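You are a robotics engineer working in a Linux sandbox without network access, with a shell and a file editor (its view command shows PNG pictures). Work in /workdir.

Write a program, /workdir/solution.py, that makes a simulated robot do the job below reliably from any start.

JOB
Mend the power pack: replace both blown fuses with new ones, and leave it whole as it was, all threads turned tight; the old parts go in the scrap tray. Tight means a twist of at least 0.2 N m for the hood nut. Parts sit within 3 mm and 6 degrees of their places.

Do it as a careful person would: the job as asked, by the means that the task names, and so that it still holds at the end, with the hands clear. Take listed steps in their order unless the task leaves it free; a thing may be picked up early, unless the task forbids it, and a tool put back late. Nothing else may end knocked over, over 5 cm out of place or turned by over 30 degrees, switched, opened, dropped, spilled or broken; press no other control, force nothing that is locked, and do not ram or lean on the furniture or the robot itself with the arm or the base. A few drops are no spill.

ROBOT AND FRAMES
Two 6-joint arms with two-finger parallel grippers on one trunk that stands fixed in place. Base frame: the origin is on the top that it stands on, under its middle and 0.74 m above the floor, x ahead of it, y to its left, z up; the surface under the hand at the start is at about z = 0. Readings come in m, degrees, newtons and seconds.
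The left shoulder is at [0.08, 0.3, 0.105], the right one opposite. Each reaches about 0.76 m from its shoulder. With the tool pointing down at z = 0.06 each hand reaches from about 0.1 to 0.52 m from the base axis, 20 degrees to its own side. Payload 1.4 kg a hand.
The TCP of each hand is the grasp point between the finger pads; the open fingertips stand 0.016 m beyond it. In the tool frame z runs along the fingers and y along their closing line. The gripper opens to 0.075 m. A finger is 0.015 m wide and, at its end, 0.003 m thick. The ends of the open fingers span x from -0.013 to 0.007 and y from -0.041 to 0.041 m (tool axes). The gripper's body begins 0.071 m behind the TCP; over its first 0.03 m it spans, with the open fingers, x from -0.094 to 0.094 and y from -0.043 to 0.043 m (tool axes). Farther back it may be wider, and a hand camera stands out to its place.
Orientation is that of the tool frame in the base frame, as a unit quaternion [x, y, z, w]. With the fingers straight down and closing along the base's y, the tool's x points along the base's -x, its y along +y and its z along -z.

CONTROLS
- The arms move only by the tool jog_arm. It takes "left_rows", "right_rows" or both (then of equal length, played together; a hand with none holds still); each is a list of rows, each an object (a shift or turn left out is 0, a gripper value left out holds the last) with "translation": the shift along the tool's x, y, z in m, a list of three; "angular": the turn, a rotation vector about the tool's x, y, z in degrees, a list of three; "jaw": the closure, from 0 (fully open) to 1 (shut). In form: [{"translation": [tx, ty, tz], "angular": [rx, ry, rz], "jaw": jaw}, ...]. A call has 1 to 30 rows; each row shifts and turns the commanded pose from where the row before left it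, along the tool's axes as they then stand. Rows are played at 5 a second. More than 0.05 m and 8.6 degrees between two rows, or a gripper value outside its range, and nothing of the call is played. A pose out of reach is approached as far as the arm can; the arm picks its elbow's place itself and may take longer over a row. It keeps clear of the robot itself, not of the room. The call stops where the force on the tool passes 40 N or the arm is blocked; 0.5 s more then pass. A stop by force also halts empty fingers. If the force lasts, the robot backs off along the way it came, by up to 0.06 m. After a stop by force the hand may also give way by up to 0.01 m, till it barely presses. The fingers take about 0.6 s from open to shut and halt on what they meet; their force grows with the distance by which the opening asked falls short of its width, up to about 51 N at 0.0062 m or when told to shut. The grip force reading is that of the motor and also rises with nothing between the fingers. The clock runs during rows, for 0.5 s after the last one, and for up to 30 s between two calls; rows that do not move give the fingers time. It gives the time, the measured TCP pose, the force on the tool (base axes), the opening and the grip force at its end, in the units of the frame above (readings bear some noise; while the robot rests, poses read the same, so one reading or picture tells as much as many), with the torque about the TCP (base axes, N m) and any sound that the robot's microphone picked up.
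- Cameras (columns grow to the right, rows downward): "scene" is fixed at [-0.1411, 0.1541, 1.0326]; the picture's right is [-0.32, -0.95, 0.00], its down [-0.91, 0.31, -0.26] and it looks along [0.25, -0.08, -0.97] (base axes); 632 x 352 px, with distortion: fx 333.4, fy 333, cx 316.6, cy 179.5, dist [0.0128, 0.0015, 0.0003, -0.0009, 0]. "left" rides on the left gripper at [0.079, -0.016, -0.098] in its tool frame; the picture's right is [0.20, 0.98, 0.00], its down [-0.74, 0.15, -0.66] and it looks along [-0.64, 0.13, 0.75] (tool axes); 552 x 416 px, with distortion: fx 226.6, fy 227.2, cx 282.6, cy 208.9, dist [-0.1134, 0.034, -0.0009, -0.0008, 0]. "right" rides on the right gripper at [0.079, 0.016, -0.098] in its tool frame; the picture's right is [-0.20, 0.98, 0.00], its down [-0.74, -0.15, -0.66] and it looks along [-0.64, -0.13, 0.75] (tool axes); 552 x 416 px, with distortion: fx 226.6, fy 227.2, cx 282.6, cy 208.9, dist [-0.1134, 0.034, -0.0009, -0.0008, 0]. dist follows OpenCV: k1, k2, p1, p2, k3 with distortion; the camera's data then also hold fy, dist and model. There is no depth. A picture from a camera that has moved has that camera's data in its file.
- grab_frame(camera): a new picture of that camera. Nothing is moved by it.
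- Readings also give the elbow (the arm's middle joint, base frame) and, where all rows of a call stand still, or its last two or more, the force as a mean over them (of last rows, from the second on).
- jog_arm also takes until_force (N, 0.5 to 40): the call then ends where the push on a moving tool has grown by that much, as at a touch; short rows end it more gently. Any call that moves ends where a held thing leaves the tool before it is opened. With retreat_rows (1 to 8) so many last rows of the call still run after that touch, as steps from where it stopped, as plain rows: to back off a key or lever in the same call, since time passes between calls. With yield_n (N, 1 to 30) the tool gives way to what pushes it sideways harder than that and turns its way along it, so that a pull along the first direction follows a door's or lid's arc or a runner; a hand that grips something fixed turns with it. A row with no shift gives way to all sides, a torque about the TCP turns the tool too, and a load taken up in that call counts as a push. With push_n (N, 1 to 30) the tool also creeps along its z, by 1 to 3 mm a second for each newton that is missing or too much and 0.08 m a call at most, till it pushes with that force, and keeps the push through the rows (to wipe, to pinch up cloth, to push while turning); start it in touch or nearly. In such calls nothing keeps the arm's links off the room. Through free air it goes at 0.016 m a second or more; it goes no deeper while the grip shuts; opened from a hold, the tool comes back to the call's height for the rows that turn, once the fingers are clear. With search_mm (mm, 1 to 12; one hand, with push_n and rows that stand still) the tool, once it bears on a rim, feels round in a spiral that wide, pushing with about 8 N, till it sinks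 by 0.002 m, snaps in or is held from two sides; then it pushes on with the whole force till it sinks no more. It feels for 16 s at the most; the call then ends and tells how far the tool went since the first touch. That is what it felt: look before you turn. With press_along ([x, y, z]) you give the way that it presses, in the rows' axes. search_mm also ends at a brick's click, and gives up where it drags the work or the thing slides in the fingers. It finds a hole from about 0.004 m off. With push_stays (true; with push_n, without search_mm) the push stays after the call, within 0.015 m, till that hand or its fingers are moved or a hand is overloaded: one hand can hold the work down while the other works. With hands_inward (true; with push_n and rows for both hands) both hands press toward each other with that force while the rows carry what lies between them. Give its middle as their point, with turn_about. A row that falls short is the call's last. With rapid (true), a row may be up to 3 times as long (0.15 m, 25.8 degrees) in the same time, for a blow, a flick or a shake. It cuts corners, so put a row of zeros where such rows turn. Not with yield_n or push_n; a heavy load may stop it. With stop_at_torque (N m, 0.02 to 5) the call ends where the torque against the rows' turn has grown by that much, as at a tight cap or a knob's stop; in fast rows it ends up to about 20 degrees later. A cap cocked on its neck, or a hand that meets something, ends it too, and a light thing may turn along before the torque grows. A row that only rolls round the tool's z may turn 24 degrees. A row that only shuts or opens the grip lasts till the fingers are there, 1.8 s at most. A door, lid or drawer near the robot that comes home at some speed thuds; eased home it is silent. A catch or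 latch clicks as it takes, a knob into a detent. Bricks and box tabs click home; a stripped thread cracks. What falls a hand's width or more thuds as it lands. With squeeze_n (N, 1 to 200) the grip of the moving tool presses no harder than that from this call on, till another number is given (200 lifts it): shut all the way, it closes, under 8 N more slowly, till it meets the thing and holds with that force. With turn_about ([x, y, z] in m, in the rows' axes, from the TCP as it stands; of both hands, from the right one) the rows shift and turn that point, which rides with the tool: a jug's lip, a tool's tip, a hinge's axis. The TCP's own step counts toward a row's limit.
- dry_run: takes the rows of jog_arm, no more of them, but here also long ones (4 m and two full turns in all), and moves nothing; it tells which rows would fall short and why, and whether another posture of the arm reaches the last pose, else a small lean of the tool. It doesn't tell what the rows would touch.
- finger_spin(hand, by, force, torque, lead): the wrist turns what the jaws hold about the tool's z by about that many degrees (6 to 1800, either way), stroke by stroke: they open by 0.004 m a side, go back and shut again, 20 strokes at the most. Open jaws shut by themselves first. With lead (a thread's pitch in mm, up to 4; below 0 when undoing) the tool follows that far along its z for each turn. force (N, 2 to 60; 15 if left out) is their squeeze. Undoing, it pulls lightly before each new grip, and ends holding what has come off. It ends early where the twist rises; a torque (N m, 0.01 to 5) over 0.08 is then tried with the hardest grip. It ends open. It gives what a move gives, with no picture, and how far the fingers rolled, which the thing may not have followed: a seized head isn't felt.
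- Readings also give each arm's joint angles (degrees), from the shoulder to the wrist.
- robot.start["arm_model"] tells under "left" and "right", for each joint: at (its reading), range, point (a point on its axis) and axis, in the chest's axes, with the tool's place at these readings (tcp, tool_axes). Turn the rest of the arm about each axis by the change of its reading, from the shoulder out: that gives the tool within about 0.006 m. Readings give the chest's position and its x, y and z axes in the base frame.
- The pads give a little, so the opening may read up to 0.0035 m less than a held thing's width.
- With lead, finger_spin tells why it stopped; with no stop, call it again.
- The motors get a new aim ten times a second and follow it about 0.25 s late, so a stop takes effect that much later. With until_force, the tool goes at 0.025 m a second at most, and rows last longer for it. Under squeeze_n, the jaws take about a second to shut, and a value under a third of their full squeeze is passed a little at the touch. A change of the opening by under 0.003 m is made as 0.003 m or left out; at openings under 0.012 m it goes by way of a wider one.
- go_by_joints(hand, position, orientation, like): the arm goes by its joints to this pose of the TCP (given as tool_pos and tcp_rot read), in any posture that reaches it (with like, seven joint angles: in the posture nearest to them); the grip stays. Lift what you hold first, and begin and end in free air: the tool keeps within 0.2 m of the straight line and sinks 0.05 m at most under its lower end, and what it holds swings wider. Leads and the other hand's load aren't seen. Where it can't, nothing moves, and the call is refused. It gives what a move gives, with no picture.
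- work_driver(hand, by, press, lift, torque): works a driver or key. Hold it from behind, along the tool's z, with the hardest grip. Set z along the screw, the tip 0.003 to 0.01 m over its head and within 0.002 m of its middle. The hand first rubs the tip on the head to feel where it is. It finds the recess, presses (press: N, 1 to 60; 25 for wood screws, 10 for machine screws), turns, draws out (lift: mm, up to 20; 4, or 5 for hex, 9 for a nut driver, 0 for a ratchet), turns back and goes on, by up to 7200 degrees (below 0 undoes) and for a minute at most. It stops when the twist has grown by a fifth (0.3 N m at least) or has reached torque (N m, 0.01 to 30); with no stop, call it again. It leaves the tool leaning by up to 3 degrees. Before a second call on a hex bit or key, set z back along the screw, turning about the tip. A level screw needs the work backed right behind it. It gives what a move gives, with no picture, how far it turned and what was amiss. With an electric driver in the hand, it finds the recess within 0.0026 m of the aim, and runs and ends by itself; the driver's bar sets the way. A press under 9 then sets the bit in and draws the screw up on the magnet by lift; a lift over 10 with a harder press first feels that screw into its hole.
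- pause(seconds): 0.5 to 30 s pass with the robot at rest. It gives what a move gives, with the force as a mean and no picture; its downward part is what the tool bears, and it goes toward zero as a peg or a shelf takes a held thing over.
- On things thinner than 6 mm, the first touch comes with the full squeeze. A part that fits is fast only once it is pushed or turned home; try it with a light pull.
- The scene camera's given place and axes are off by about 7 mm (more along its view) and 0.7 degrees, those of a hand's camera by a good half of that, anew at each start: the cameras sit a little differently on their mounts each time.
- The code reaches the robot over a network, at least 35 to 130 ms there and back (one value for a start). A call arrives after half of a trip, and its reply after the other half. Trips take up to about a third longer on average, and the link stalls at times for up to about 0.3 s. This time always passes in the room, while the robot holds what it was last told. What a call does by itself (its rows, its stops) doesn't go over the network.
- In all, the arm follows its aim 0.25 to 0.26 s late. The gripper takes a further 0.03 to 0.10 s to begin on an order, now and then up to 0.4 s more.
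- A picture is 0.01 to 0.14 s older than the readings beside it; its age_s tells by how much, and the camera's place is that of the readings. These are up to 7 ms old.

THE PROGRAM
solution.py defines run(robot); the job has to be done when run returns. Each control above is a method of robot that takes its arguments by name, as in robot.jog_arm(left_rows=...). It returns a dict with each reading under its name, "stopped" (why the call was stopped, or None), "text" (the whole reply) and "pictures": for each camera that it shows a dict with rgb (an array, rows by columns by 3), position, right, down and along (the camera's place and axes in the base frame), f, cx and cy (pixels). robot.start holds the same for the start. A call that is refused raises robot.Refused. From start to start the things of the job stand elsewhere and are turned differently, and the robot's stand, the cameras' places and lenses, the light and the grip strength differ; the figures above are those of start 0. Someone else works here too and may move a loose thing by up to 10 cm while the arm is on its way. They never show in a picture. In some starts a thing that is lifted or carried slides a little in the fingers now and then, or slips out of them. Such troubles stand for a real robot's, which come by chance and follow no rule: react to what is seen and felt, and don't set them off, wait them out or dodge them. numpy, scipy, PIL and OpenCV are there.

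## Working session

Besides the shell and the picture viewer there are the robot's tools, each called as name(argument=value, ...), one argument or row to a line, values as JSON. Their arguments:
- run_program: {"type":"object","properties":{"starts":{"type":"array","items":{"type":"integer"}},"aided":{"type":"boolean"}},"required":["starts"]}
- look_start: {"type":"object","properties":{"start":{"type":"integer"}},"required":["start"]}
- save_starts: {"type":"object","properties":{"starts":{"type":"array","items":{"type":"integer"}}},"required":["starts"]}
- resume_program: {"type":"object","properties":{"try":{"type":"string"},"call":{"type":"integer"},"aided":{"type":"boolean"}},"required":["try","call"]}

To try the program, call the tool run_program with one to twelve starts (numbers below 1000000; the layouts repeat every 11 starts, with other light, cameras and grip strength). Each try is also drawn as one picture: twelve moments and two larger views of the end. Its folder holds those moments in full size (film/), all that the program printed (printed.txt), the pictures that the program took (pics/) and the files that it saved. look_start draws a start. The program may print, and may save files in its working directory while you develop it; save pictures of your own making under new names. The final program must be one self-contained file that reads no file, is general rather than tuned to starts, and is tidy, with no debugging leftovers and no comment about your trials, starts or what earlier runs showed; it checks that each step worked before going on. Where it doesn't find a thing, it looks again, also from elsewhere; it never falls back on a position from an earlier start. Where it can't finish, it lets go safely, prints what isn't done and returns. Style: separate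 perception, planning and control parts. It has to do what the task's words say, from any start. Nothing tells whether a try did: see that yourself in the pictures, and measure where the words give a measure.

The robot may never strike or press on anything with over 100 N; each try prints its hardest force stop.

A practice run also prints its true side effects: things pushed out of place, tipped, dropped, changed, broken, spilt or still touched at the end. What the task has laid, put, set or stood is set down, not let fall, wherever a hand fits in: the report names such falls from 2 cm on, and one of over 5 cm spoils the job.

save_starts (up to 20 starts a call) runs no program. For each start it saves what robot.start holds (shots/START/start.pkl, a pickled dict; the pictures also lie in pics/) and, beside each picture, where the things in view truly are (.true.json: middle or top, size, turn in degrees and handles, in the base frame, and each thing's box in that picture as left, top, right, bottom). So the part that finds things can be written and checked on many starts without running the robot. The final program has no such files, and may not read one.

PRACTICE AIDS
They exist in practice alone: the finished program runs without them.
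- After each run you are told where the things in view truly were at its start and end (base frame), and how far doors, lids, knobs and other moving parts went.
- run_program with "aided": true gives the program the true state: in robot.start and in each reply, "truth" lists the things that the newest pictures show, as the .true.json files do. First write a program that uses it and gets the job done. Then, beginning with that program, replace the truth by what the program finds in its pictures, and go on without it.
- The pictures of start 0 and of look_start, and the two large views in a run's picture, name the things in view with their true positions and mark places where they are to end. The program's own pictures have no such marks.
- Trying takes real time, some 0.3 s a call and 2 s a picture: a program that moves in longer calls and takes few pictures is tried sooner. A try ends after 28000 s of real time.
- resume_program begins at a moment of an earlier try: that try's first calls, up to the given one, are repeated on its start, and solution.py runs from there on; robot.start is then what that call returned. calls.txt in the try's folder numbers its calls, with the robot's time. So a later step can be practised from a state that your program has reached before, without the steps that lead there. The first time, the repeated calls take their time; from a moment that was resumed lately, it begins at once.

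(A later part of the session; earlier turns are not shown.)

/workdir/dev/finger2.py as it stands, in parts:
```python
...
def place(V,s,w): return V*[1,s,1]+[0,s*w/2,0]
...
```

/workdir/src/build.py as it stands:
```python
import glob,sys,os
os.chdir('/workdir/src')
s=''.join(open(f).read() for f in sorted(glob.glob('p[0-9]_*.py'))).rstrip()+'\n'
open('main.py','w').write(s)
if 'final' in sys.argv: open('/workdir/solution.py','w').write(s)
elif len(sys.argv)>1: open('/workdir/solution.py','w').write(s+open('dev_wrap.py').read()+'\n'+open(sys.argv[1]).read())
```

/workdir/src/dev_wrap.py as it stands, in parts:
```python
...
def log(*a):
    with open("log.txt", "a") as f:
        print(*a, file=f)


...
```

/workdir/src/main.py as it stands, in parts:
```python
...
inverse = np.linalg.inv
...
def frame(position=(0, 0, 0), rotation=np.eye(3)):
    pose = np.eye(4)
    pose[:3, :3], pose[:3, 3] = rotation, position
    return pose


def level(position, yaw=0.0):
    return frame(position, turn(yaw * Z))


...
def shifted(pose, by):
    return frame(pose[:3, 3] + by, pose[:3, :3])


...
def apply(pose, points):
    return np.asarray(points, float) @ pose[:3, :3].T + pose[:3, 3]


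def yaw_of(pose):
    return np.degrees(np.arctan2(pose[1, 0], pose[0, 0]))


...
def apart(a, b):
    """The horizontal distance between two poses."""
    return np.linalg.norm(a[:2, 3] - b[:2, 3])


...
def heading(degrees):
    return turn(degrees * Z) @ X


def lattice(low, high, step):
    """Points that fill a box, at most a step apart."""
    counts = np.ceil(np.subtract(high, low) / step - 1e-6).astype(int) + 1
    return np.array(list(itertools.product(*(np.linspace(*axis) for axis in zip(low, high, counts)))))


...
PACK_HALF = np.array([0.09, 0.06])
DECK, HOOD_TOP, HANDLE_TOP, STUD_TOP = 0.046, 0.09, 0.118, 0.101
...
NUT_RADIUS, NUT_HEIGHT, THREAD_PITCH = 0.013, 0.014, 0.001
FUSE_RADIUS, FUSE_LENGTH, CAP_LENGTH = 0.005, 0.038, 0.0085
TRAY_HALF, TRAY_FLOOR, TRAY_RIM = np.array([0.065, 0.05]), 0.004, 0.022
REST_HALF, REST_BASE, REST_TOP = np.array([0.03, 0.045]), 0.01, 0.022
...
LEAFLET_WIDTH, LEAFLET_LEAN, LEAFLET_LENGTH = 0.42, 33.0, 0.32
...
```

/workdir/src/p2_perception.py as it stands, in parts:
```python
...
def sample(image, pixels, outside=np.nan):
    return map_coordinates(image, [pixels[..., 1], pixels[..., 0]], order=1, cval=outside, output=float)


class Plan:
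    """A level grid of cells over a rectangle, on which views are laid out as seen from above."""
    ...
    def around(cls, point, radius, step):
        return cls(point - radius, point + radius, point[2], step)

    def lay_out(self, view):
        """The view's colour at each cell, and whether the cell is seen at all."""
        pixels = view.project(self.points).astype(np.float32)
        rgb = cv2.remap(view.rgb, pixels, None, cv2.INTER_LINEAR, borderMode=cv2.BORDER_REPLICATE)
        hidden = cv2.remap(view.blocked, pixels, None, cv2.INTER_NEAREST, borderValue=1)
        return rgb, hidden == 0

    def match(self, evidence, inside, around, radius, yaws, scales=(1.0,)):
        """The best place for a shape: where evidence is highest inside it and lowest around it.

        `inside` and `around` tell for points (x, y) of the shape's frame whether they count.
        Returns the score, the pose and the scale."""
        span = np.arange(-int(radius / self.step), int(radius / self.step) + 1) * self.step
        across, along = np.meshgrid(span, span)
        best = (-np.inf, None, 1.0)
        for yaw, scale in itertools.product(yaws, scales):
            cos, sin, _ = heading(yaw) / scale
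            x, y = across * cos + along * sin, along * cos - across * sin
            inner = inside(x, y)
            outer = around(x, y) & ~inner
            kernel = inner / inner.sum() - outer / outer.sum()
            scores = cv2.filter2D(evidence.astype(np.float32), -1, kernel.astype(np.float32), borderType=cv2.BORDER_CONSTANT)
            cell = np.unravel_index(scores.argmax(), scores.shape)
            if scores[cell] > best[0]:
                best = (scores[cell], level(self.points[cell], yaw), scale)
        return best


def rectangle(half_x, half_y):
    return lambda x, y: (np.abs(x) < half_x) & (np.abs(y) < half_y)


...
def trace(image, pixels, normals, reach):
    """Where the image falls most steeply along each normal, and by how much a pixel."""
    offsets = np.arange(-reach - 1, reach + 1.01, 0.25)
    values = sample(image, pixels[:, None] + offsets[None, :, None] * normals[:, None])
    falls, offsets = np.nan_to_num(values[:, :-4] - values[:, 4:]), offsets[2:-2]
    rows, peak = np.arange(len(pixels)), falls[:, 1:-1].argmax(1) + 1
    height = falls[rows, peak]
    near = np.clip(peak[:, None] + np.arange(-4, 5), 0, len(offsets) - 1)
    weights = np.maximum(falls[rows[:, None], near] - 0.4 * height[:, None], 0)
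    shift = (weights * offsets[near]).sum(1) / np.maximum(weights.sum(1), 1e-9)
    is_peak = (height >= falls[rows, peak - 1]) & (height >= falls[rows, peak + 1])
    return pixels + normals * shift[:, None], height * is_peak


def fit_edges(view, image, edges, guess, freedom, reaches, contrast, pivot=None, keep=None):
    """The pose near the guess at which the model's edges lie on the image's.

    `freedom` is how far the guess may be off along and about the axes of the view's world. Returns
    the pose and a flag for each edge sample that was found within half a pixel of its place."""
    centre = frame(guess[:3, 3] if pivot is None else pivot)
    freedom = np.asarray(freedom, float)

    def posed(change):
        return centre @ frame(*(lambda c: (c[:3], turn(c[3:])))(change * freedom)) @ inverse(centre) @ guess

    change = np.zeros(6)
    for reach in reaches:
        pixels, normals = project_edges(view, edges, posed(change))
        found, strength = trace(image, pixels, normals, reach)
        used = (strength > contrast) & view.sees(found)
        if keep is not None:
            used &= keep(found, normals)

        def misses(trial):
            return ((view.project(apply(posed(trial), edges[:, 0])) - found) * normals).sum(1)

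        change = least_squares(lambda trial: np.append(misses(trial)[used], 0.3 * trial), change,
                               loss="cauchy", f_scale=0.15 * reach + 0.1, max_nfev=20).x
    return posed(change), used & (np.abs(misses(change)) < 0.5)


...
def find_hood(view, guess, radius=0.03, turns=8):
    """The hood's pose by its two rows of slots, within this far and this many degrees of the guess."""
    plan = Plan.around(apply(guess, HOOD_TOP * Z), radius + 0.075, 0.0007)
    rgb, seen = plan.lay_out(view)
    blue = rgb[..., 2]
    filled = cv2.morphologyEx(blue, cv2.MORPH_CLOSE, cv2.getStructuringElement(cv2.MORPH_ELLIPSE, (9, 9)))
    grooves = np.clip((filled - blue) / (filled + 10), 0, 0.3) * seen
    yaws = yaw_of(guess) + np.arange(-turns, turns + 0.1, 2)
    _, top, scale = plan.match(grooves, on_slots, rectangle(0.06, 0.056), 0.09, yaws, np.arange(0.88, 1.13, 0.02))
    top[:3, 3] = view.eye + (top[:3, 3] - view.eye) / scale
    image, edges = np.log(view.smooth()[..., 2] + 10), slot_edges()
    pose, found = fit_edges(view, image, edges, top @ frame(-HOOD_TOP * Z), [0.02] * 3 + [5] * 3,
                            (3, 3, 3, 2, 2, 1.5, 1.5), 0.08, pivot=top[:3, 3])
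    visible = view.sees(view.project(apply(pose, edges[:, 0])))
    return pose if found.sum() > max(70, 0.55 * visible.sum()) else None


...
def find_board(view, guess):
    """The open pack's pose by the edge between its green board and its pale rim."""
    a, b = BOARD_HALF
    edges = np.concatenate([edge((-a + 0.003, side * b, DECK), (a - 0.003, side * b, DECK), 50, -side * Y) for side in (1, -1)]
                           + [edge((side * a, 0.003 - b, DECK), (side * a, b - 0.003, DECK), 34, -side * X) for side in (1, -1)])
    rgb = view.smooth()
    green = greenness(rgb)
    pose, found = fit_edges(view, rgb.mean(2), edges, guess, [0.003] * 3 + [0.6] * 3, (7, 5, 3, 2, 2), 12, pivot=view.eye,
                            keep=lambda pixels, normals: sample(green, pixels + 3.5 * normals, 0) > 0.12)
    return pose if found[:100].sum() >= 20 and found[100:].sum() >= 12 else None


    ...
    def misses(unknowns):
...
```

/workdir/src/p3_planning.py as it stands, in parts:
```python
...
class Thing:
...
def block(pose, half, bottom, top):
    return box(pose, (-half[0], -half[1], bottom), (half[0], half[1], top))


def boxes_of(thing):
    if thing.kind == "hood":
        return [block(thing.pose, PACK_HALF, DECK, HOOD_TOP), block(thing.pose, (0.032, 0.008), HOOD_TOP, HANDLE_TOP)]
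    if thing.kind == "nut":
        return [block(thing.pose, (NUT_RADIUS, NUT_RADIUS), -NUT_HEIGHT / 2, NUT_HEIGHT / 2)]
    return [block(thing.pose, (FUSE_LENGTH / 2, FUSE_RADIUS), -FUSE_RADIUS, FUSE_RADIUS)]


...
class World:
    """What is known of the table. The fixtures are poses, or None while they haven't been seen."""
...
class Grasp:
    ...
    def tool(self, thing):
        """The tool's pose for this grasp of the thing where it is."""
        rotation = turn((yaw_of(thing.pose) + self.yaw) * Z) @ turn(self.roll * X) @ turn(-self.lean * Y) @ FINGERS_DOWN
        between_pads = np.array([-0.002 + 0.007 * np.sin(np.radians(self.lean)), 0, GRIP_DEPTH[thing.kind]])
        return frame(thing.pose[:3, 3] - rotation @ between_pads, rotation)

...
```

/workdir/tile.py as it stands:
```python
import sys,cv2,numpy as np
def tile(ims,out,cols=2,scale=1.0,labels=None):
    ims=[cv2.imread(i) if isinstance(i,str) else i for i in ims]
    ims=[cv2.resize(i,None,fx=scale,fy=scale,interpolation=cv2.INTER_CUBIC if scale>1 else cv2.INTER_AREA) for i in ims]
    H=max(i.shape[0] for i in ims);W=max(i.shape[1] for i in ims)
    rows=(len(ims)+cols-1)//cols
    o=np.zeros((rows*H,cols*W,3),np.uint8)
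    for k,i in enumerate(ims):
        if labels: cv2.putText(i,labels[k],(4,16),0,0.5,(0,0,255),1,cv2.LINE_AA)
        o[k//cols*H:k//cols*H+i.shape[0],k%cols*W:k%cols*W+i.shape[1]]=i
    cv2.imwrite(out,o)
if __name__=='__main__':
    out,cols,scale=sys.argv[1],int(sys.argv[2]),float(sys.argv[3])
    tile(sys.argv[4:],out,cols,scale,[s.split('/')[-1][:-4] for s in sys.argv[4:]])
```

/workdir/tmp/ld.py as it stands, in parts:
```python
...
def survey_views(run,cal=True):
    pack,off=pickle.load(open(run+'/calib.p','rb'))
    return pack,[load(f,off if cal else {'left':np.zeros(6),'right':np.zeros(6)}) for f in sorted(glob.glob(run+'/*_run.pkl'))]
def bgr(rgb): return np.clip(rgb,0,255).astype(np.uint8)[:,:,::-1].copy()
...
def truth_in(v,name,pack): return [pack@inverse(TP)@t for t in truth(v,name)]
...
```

View /workdir/tmp/a.png

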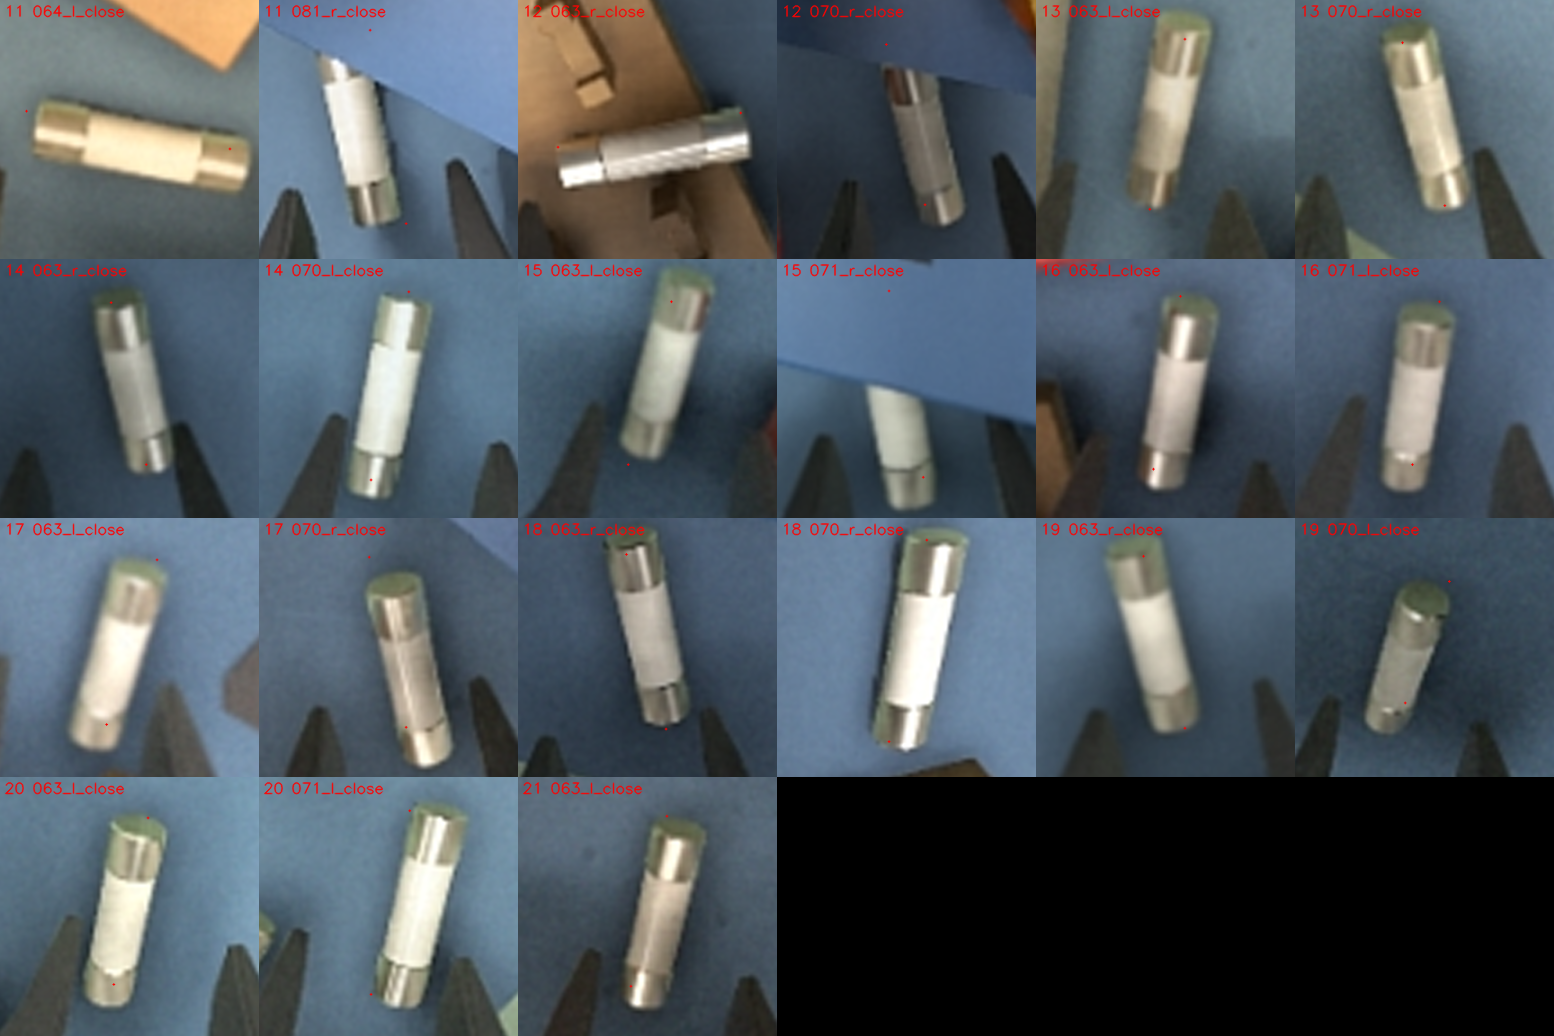

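```bash
cd /workdir; python3 - <<'EOF'
p='src/p2_perception.py';s=open(p).read()
# --- Plan.match as a generator of peaks with several surroundings
i=s.index('    def match(self');j=s.index('def rectangle')
s=s[:i]+'''    def match(self, evidence, inside, arounds, radius, yaws=(0,), scales=(1.0,)):
        """Places for a shape, the best first: where the evidence inside it exceeds that in each area around it.

        `inside` and the `arounds` tell for points (x, y) of the shape's frame whether they count.
        Yields the score, the pose and the scale."""
        reach = int(radius / self.step)
        across, along = np.mgrid[-reach:reach + 1, -reach:reach + 1][::-1] * self.step
        evidence = evidence.astype(np.float32)
        variants = list(itertools.product(yaws, scales))
        best, chosen = np.full(evidence.shape, -np.inf, np.float32), np.zeros(evidence.shape, np.uint8)
        for index, (yaw, scale) in enumerate(variants):
            cos, sin, _ = heading(yaw) / scale
            x, y = across * cos + along * sin, along * cos - across * sin
            inner = inside(x, y)
            kernels = (inner / inner.sum() - outer / outer.sum() for outer in (around(x, y) & ~inner for around in arounds))
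            scores = np.min([cv2.filter2D(evidence, -1, kernel.astype(np.float32), borderType=cv2.BORDER_CONSTANT)
                             for kernel in kernels], 0)
            chosen[scores > best] = index
            best = np.maximum(best, scores)
        while True:
            cell = np.unravel_index(best.argmax(), best.shape)
            yaw, scale = variants[chosen[cell]]
            yield best[cell], level(self.points[cell], yaw), scale
            cv2.circle(best, (int(cell[1]), int(cell[0])), reach // 2, -1e9, -1)


'''+s[j:]
s=s.replace('''def rectangle(half_x, half_y):
    return lambda x, y: (np.abs(x) < half_x) & (np.abs(y) < half_y)
''','''def rectangle(half_x, half_y, at_x=0.0, at_y=0.0):
    return lambda x, y: (np.abs(x - at_x) < half_x) & (np.abs(y - at_y) < half_y)


def ring(inner, outer):
    return lambda x, y: (np.hypot(x, y) >= inner) & (np.hypot(x, y) < outer)


def ramp(values, low, high):
    return np.clip((values - low) / (high - low), 0, 1)
''')
s=s.replace('''    _, top, scale = plan.match(grooves, on_slots, rectangle(0.06, 0.056), 0.09, yaws, np.arange(0.88, 1.13, 0.02))
''','''    _, top, scale = next(plan.match(grooves, on_slots, [rectangle(0.06, 0.056)], 0.09, yaws, np.arange(0.88, 1.13, 0.02)))
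''')
s=s.replace('''    """Where the image falls most steeply along each normal, and by how much a pixel."""
    offsets = np.arange(-reach - 1, reach + 1.01, 0.25)
    values = sample(image, pixels[:, None] + offsets[None, :, None] * normals[:, None])
    falls, offsets = np.nan_to_num(values[:, :-4] - values[:, 4:]), offsets[2:-2]
''','''    """Where a grey image falls, or a colour image changes, most steeply along each normal, and by how much a pixel."""
    offsets = np.arange(-reach - 1, reach + 1.01, 0.25)
    lines = pixels[:, None] + offsets[None, :, None] * normals[:, None]
    values = np.array([sample(channel, lines) for channel in np.atleast_3d(image).transpose(2, 0, 1)])
    falls, offsets = np.nan_to_num(values[..., :-4] - values[..., 4:]), offsets[2:-2]
    falls = falls[0] if image.ndim == 2 else np.linalg.norm(falls, axis=0)
''')
s=s.replace('''    `freedom` is how far the guess may be off along and about the axes of the view's world. Returns
    the pose and a flag for each edge sample that was found within half a pixel of its place."""
    centre = frame(guess[:3, 3] if pivot is None else pivot)
''','''    `freedom` is how far the guess may be off along and about its own axes, turning about the pivot.
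    Returns the pose and, for each edge sample, how many pixels from its place it was found."""
    centre = guess if pivot is None else frame(pivot, guess[:3, :3])
''')
s=s.replace('''    return posed(change), used & (np.abs(misses(change)) < 0.5)
''','''    return posed(change), np.where(used, np.abs(misses(change)), np.inf)
''')
s=s.replace('''    pose, found = fit_edges(view, image, edges, top @''','''    pose, misses = fit_edges(view, image, edges, top @''')
s=s.replace('''                            (3, 3, 3, 2, 2, 1.5, 1.5)''','''                             (3, 3, 3, 2, 2, 1.5, 1.5)''')
s=s.replace("return pose if found.sum() > max(70","return pose if (misses < 0.5).sum() > max(70")
s=s.replace('''    pose, found = fit_edges(view, rgb.mean(2)''','''    pose, misses = fit_edges(view, rgb.mean(2)''')
s=s.replace('''                            keep=lambda pixels''','''                             keep=lambda pixels''')
s=s.replace("return pose if found[:100].sum() >= 20 and found[100:].sum() >= 12 else None","return pose if (misses[:100] < 0.5).sum() >= 20 and (misses[100:] < 0.5).sum() >= 12 else None")
s+='''# ---- the table -----------------------------------------------------------------------

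def brassiness(rgb):
    red, green, blue = np.moveaxis(rgb, -1, 0) + 10
    return ramp((green - blue) / green, 0.3, 0.45) * (red > 0.95 * green) * (red < 1.7 * green)


def redness(rgb):
    red, green, blue = np.moveaxis(rgb, -1, 0) + 10
    return ramp((red - green) / red, 0.1, 0.3) * ramp(blue / green, 0.72, 0.82)


def woodenness(rgb):
    red, green, blue = np.moveaxis(rgb, -1, 0) + 10
    return ramp((red - green) / red, 0.05, 0.12) * ramp((green - blue) / green, 0.12, 0.2)


def blueness(rgb):
    red, _, blue = np.moveaxis(rgb, -1, 0) + 10
    return ramp((blue - red) / blue, 0.1, 0.25)


def tableness(rgb):
    """How much a colour is that of the blue mat or of the green table top."""
    red, green, blue = np.moveaxis(rgb, -1, 0) + 10
    return np.maximum(blueness(rgb), ramp(1 - (red + blue) / (2 * green), 0.04, 0.1))


class TableMap:
    """The table as seen from above: for each cell the median colour of all views that show it."""

    def __init__(self, views):
        self.plan = Plan((-0.2, -0.6), (0.5, 0.6), 0.0, 0.003)
        layers = np.ma.array([np.ma.array(rgb, mask=np.dstack([~seen] * 3)) for rgb, seen in map(self.plan.lay_out, views)])
        self.rgb = np.ma.median(layers, axis=0).filled(0)
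        bare = cv2.medianBlur((tableness(self.rgb) > 0.5).astype(np.uint8), 3)
        self.bare_within = cv2.distanceTransform(np.pad(bare, 1), cv2.DIST_L2, 5)[1:-1, 1:-1] * self.plan.step

    def bare_around(self, points):
        """How far the table is bare around each point."""
        return sample(self.bare_within, (points - self.plan.points[0, 0])[..., :2] / self.plan.step, outside=0)

    def find_leaflet(self):
        """By the white margin along its foot."""
        white = (1 - tableness(self.rgb)) * ramp(self.rgb.min(2), 70, 120) - tableness(self.rgb)
        half = LEAFLET_WIDTH / 2
        score, pose, _ = next(self.plan.match(
            white, rectangle(half, 0.006, 0, 0.006), [lambda x, y: rectangle(half + 0.02, 0.016, 0, -0.004)(x, y)], 0.24, range(-150, -29, 2)))
        return pose if score > 0.8 else None


def find_slab(view, evidence, half, height, near, radius):
    """The score and the pose (on the table) of the best rectangle of this colour and size in a view."""
    plan = Plan.around(np.append(near[:2], height), radius + half.max(), 0.002)
    rgb, seen = plan.lay_out(view)
    score, pose, _ = next(plan.match((2 * evidence(rgb) - 1) * seen, rectangle(*half), [rectangle(*half + 0.01)], 0.1, range(0, 180, 3)))
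    return score / 2, shifted(pose, -height * Z)


# ---- small things --------------------------------------------------------------------

def hues(rgb):
    """Two channels that shade doesn't change, and the brightness."""
    red, green, blue = np.log(np.moveaxis(rgb, -1, 0) + 10)
    return np.stack([(red - blue) / 2, green - (red + blue) / 2, 0.3 * green], -1)


def oddness(rgb, size):
    """How much each cell differs from the surface around it."""
    surface = cv2.medianBlur(rgb.astype(np.uint8), size).astype(np.float32)
    return ramp(np.linalg.norm(hues(rgb) - hues(surface), axis=-1), 0.05, 0.17)


def spot_nuts(view, centre, radius):
    """Likely nuts at the centre's height, as (score, pose)."""
    plan = Plan.around(centre, radius + NUT_RADIUS, 0.0015)
    rgb, seen = plan.lay_out(view)
    places = plan.match(brassiness(rgb) * seen, ring(0.005, NUT_RADIUS), [ring(0.018, 0.026)], 0.04)
    return [place[:2] for place in itertools.takewhile(lambda place: place[0] > 0.4, places)]


def spot_fuses(view, centre, radius):
    """Likely fuses at the centre's height, as (score, pose)."""
    plan = Plan.around(centre, radius + FUSE_LENGTH / 2, 0.0015)
    rgb, seen = plan.lay_out(view)
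    arounds = [rectangle(0.016, 0.002, 0, side * 0.0095) for side in (1, -1)] + [rectangle(0.003, 0.005, side * 0.027) for side in (1, -1)]
    places = plan.match(np.where(seen, oddness(rgb, 31), 0.3), rectangle(0.019, 0.004), arounds, 0.036, range(0, 180, 10))
    return [place[:2] for place in itertools.takewhile(lambda place: place[0] > 0.4, places)]


'''
open(p,'w').write(s)
p='src/p3_planning.py';s=open(p).read()
s=s.replace('''def boxes_of(thing):''','''def corners_of(obstacle):
    to_box, half = obstacle
    return apply(inverse(to_box), lattice(-half, half, 1.0))


def boxes_of(thing):''')
open(p,'w').write(s)
EOF
python3 src/build.py; cat >> tmp/ld.py <<'EOF'
def true_world(vs,pack):
    w=World(pack=pack);w.things.append(Thing('hood',pack));fs={}
    for v in vs:
        for t in truth_in(v,'scrap tray',pack): w.tray=shifted(t,-t[2,3]*Z)
        for t in truth_in(v,'fuse rest',pack): w.rest=shifted(t,-t[2,3]*Z)
        for t in truth_in(v,'power pack leaflet',pack): w.leaflet=shifted(t,-t[2,3]*Z)@frame((0,-0.096,0))
        for t in truth_in(v,'new fuse',pack): fs[tuple(t[:3,3].round(3))]=t
    w.fuses=list(fs.values());return w
def rel(a,b):
    if a is None: return 'None'
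    d=inverse(b)@a;return '(%5.1f %5.1f %5.1f %5.1f)'%(*(d[:3,3]*1e3),(yaw_of(d)+90)%180-90)
EOF
cat > tmp/t11.py <<'EOF'
from ld import *
ims=[]
for i in range(11,22):
    pack,vs=survey_views(f'/workdir/runs/029_start{i}');w=true_world(vs,pack)
    for v in vs: v.block([corners_of(block(pack,PACK_HALF,0,HOOD_TOP+0.012))])
    t=time.time();m=TableMap(vs);t1=time.time()-t;L=m.find_leaflet();t2=time.time()-t
    out=[]
    for ev,half,h,T in ((redness,TRAY_HALF,0.02,w.tray),(woodenness,REST_HALF,0.01,w.rest)):
        rs=[find_slab(v,ev,half,h,v.tool[:3,3],0.15) for v in vs]
        r=max(rs,key=lambda r:r[0]);out+=['%.2f'%r[0],rel(r[1],T),'worst false %.2f'%max([0]+[s for s,p in rs if apart(p,T)>0.04])]
    print(i,'%.1f %.1f %.1f'%(t1,t2,time.time()-t),rel(L,w.leaflet),*out)
    im=bgr(m.rgb);im[m.bare_within<0.001]=(0,0,255);ims.append(im.transpose(1,0,2)[::-1,::-1].copy())
tile(ims,'/workdir/tmp/a.png',4,1.0,[str(i) for i in range(11,22)])
EOF
cd tmp; python3 t11.py
```

```text
11 0.3 0.5 4.5 (  0.5   3.9   0.0  -0.7) 0.68 ( -4.9   1.3   0.0   0.3) worst false 0.26 0.88 (  1.7  -0.9   0.0  -2.7) worst false 0.57
12 0.2 0.5 4.6 (  1.3   3.2   0.0   0.4) 0.77 ( -4.3   0.1   0.0  -0.6) worst false 0.26 0.90 (  2.8  -1.6   0.0  -0.6) worst false 0.26
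13 0.2 0.5 4.5 ( -2.3   3.6   0.0   0.0) 0.76 ( -4.5  -1.7   0.0   2.0) worst false 0.26 0.91 (  1.8  -1.8   0.0   2.0) worst false 0.26
14 0.2 0.5 4.6 ( -2.8   3.7   0.0  -0.3) 0.87 ( -5.6  -1.9   0.0   0.7) worst false 0.26 0.98 (  0.7  -1.9   0.0   0.7) worst false 0.26
15 0.2 0.4 4.3 (  2.1   3.2   0.0  -0.4) 0.84 ( -6.6  -5.1   0.0  -1.4) worst false 0.25 0.98 (  1.9  -3.4   0.0   1.6) worst false 0.28
16 0.2 0.4 4.3 (  0.2   2.1   0.0   0.3) 0.90 ( -5.1  -3.0   0.0   0.3) worst false 0.27 0.95 (  1.8  -2.4   0.0   0.3) worst false 0.25
17 0.2 0.4 4.4 ( -7.6   3.8   0.0  -0.4) 0.84 ( -4.5  -4.9   0.0  -1.4) worst false 0.25 0.93 (  2.5  -1.7   0.0  -1.4) worst false 0.26
18 0.2 0.5 4.4 (  3.9   2.1   0.0  -0.8) 0.88 ( -4.2  -2.9   0.0   0.2) worst false 0.26 0.95 (  2.2  -3.0   0.0   1.2) worst false 0.26
19 0.2 0.5 4.4 ( -0.2   2.6   0.0   0.2) 0.88 ( -4.2  -8.3   0.0  -1.8) worst false 0.26 0.96 (  2.3  -2.7   0.0   1.2) worst false 0.26
20 0.2 0.5 4.4 ( -3.9   2.6   0.0  -0.0) 0.82 ( -5.5  -2.6   0.0  -1.0) worst false 0.26 0.95 (  2.6  -1.6   0.0   1.0) worst false 0.27
21 0.2 0.4 4.4 ( -8.2   0.6   0.0  -1.5) 0.80 ( -4.5  -2.6   0.0  -0.5) worst false 0.26 0.95 (  2.1  -1.8   0.0   1.5) worst false 0.36
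```

View /workdir/tmp/a.png

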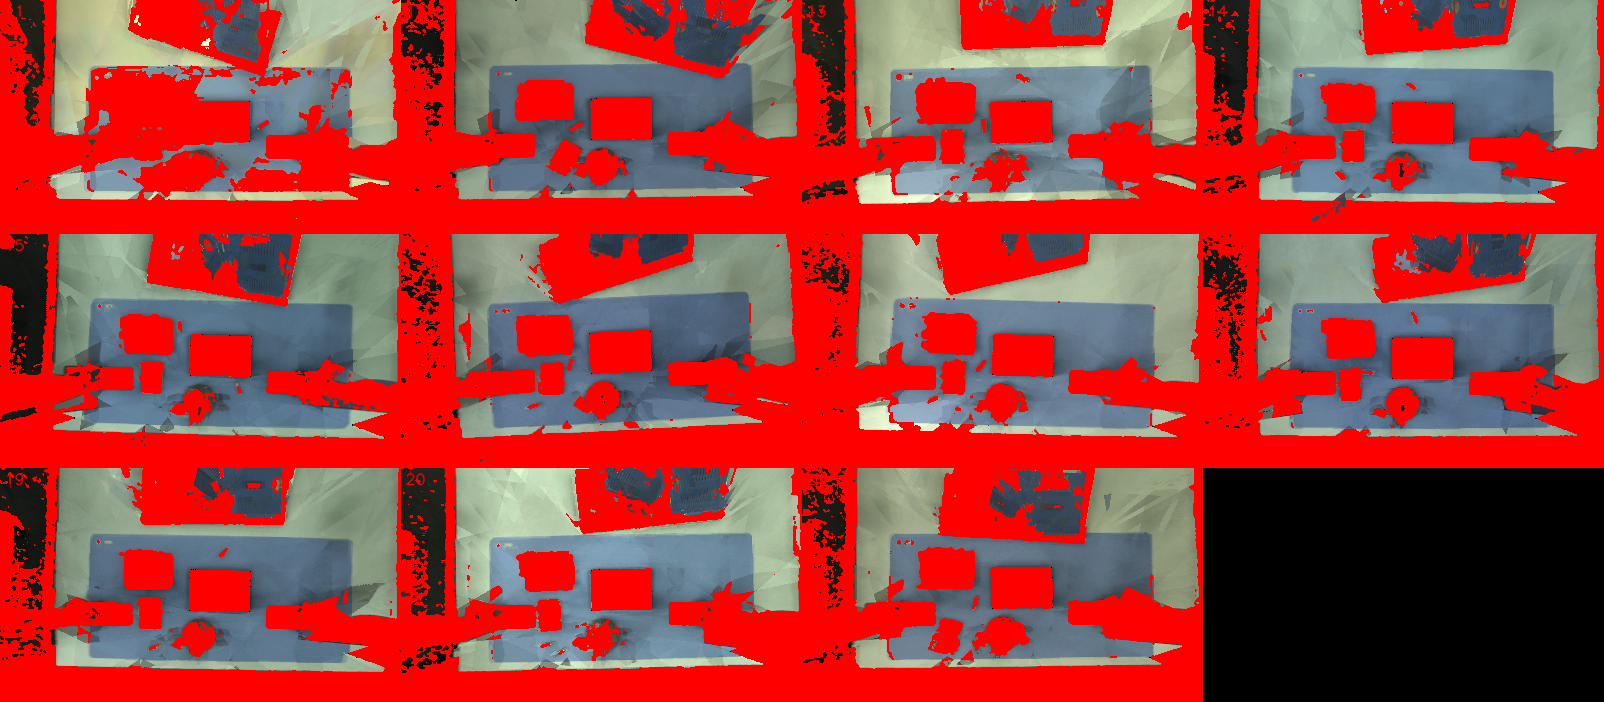

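```bash
cd /workdir; cat > tmp/t12.py <<'EOF'
from ld import *
for i in range(11,22):
    pack,vs=survey_views(f'/workdir/runs/029_start{i}')
    for side in (0,8):
        H=[];M=[]
        for v in vs[side:side+8]:
            core=cv2.erode(v.blocked,np.ones((15,15),np.uint8))>0
            px=v.rgb[core];lum=px.mean(1);px=px[(lum>np.percentile(lum,20))&(lum<np.percentile(lum,85))]
            h=px.mean(0);H.append(np.log(h[[0,2]]/h[1]))
            pl=Plan((-0.05,-0.38),(0.26,0.3),0,0.004);rgb,seen=pl.lay_out(v);px=rgb[seen]+1;k=np.log(px[:,2]/px[:,0])
            m=np.median(px[k>np.percentile(k,50)],0);M.append(np.log(m[[0,2]]/m[1]))
        H=np.array(H);M=np.array(M)
        print(i,side,'hand r',H[:,0].round(2),'b',H[:,1].round(2),'| mat-hand',np.median(M-H,0).round(2),(M-H)[1:].std(0).round(2),'mat',np.median(M,0).round(2))
EOF
cd tmp; python3 t12.py
```

```text
11 0 hand r [0.14 0.12 0.11 0.1  0.14 0.13 0.11 0.13] b [-0.22 -0.23 -0.21 -0.22 -0.23 -0.21 -0.24 -0.22] | mat-hand [-0.29  0.27] [0.04 0.04] mat [-0.16  0.05]
11 8 hand r [0.02 0.06 0.02 0.02 0.04 0.03 0.02 0.02] b [-0.07 -0.07 -0.03 -0.07 -0.07 -0.05 -0.07 -0.04] | mat-hand [-0.25  0.24] [0.02 0.04] mat [-0.22  0.18]
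12 0 hand r [0.06 0.05 0.04 0.02 0.06 0.05 0.04 0.04] b [-0.09 -0.11 -0.07 -0.06 -0.1  -0.06 -0.08 -0.08] | mat-hand [-0.28  0.3 ] [0.04 0.03] mat [-0.25  0.22]
12 8 hand r [0.02 0.06 0.03 0.04 0.04 0.03 0.01 0.02] b [-0.06 -0.08 -0.07 -0.06 -0.07 -0.04 -0.08 -0.04] | mat-hand [-0.27  0.3 ] [0.04 0.04] mat [-0.25  0.24]
13 0 hand r [0.07 0.05 0.05 0.03 0.07 0.05 0.04 0.05] b [-0.15 -0.15 -0.14 -0.14 -0.16 -0.13 -0.15 -0.14] | mat-hand [-0.28  0.25] [0.04 0.04] mat [-0.23  0.12]
13 8 hand r [0.03 0.08 0.02 0.03 0.06 0.06 0.04 0.04] b [-0.12 -0.13 -0.12 -0.14 -0.14 -0.13 -0.15 -0.11] | mat-hand [-0.24  0.24] [0.02 0.03] mat [-0.19  0.11]
14 0 hand r [-0.01 -0.04 -0.04 -0.06 -0.02 -0.04 -0.05 -0.03] b [-0.05 -0.05 -0.04 -0.04 -0.06 -0.02 -0.05 -0.04] | mat-hand [-0.27  0.26] [0.04 0.02] mat [-0.31  0.22]
14 8 hand r [-0.04 -0.01 -0.04 -0.01 -0.01 -0.03 -0.02 -0.03] b [-0.04 -0.04 -0.02 -0.05 -0.05 -0.02 -0.05 -0.02] | mat-hand [-0.25  0.25] [0.02 0.02] mat [-0.26  0.22]
15 0 hand r [-0.02 -0.03 -0.05 -0.05 -0.03 -0.05 -0.05 -0.04] b [-0.04 -0.05 -0.02 -0.03 -0.05 -0.02 -0.05 -0.03] | mat-hand [-0.28  0.26] [0.04 0.03] mat [-0.32  0.23]
15 8 hand r [-0.07 -0.05 -0.07 -0.02 -0.03 -0.04 -0.05 -0.05] b [-0.05 -0.06 -0.03 -0.06 -0.06 -0.05 -0.06 -0.04] | mat-hand [-0.25  0.26] [0.02 0.03] mat [-0.29  0.21]
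16 0 hand r [0.05 0.04 0.03 0.01 0.05 0.03 0.02 0.04] b [-0.03 -0.05 -0.03 -0.03 -0.04 -0.01 -0.04 -0.03] | mat-hand [-0.28  0.27] [0.04 0.04] mat [-0.24  0.23]
16 8 hand r [-0.    0.03 -0.01  0.01  0.01  0.01  0.   -0.  ] b [-0.02 -0.03 -0.02 -0.04 -0.02 -0.03 -0.03 -0.01] | mat-hand [-0.25  0.27] [0.02 0.02] mat [-0.25  0.25]
17 0 hand r [0.06 0.05 0.03 0.03 0.06 0.04 0.03 0.04] b [-0.06 -0.07 -0.06 -0.06 -0.06 -0.03 -0.06 -0.04] | mat-hand [-0.27  0.27] [0.04 0.04] mat [-0.23  0.22]
17 8 hand r [0.05 0.06 0.06 0.06 0.07 0.06 0.05 0.04] b [-0.1  -0.09 -0.08 -0.09 -0.11 -0.08 -0.09 -0.08] | mat-hand [-0.24  0.26] [0.01 0.01] mat [-0.18  0.16]
18 0 hand r [ 0.   -0.03 -0.02 -0.05 -0.01 -0.02 -0.02 -0.02] b [ 0.01 -0.01  0.02  0.03  0.02  0.05  0.01  0.02] | mat-hand [-0.27  0.26] [0.03 0.03] mat [-0.29  0.29]
18 8 hand r [-0.    0.01  0.    0.02  0.03  0.01  0.04  0.01] b [-0.05 -0.04 -0.04 -0.05 -0.05 -0.02 -0.06 -0.03] | mat-hand [-0.24  0.25] [0.02 0.02] mat [-0.22  0.22]
19 0 hand r [ 0.02  0.   -0.02 -0.02  0.   -0.02 -0.03 -0.01] b [-0.06 -0.07 -0.06 -0.05 -0.07 -0.03 -0.06 -0.05] | mat-hand [-0.29  0.27] [0.03 0.03] mat [-0.29  0.21]
19 8 hand r [-0.    0.02  0.01  0.01  0.02  0.02  0.01 -0.  ] b [-0.08 -0.08 -0.04 -0.07 -0.07 -0.06 -0.07 -0.06] | mat-hand [-0.25  0.26] [0.02 0.01] mat [-0.24  0.19]
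20 0 hand r [ 0.01 -0.01 -0.01 -0.03  0.01 -0.   -0.01 -0.  ] b [-0.09 -0.11 -0.07 -0.06 -0.09 -0.06 -0.08 -0.07] | mat-hand [-0.27  0.25] [0.04 0.04] mat [-0.27  0.17]
20 8 hand r [-0.    0.03  0.    0.01  0.02  0.01 -0.    0.01] b [-0.09 -0.1  -0.11 -0.11 -0.11 -0.08 -0.11 -0.09] | mat-hand [-0.26  0.25] [0.02 0.03] mat [-0.24  0.15]
21 0 hand r [0.09 0.08 0.06 0.05 0.08 0.06 0.05 0.07] b [-0.11 -0.11 -0.09 -0.09 -0.12 -0.08 -0.1  -0.11] | mat-hand [-0.27  0.27] [0.04 0.04] mat [-0.21  0.16]
21 8 hand r [0.06 0.09 0.06 0.07 0.08 0.07 0.06 0.06] b [-0.12 -0.13 -0.09 -0.11 -0.13 -0.11 -0.12 -0.11] | mat-hand [-0.26  0.26] [0.02 0.02] mat [-0.18  0.15]
```

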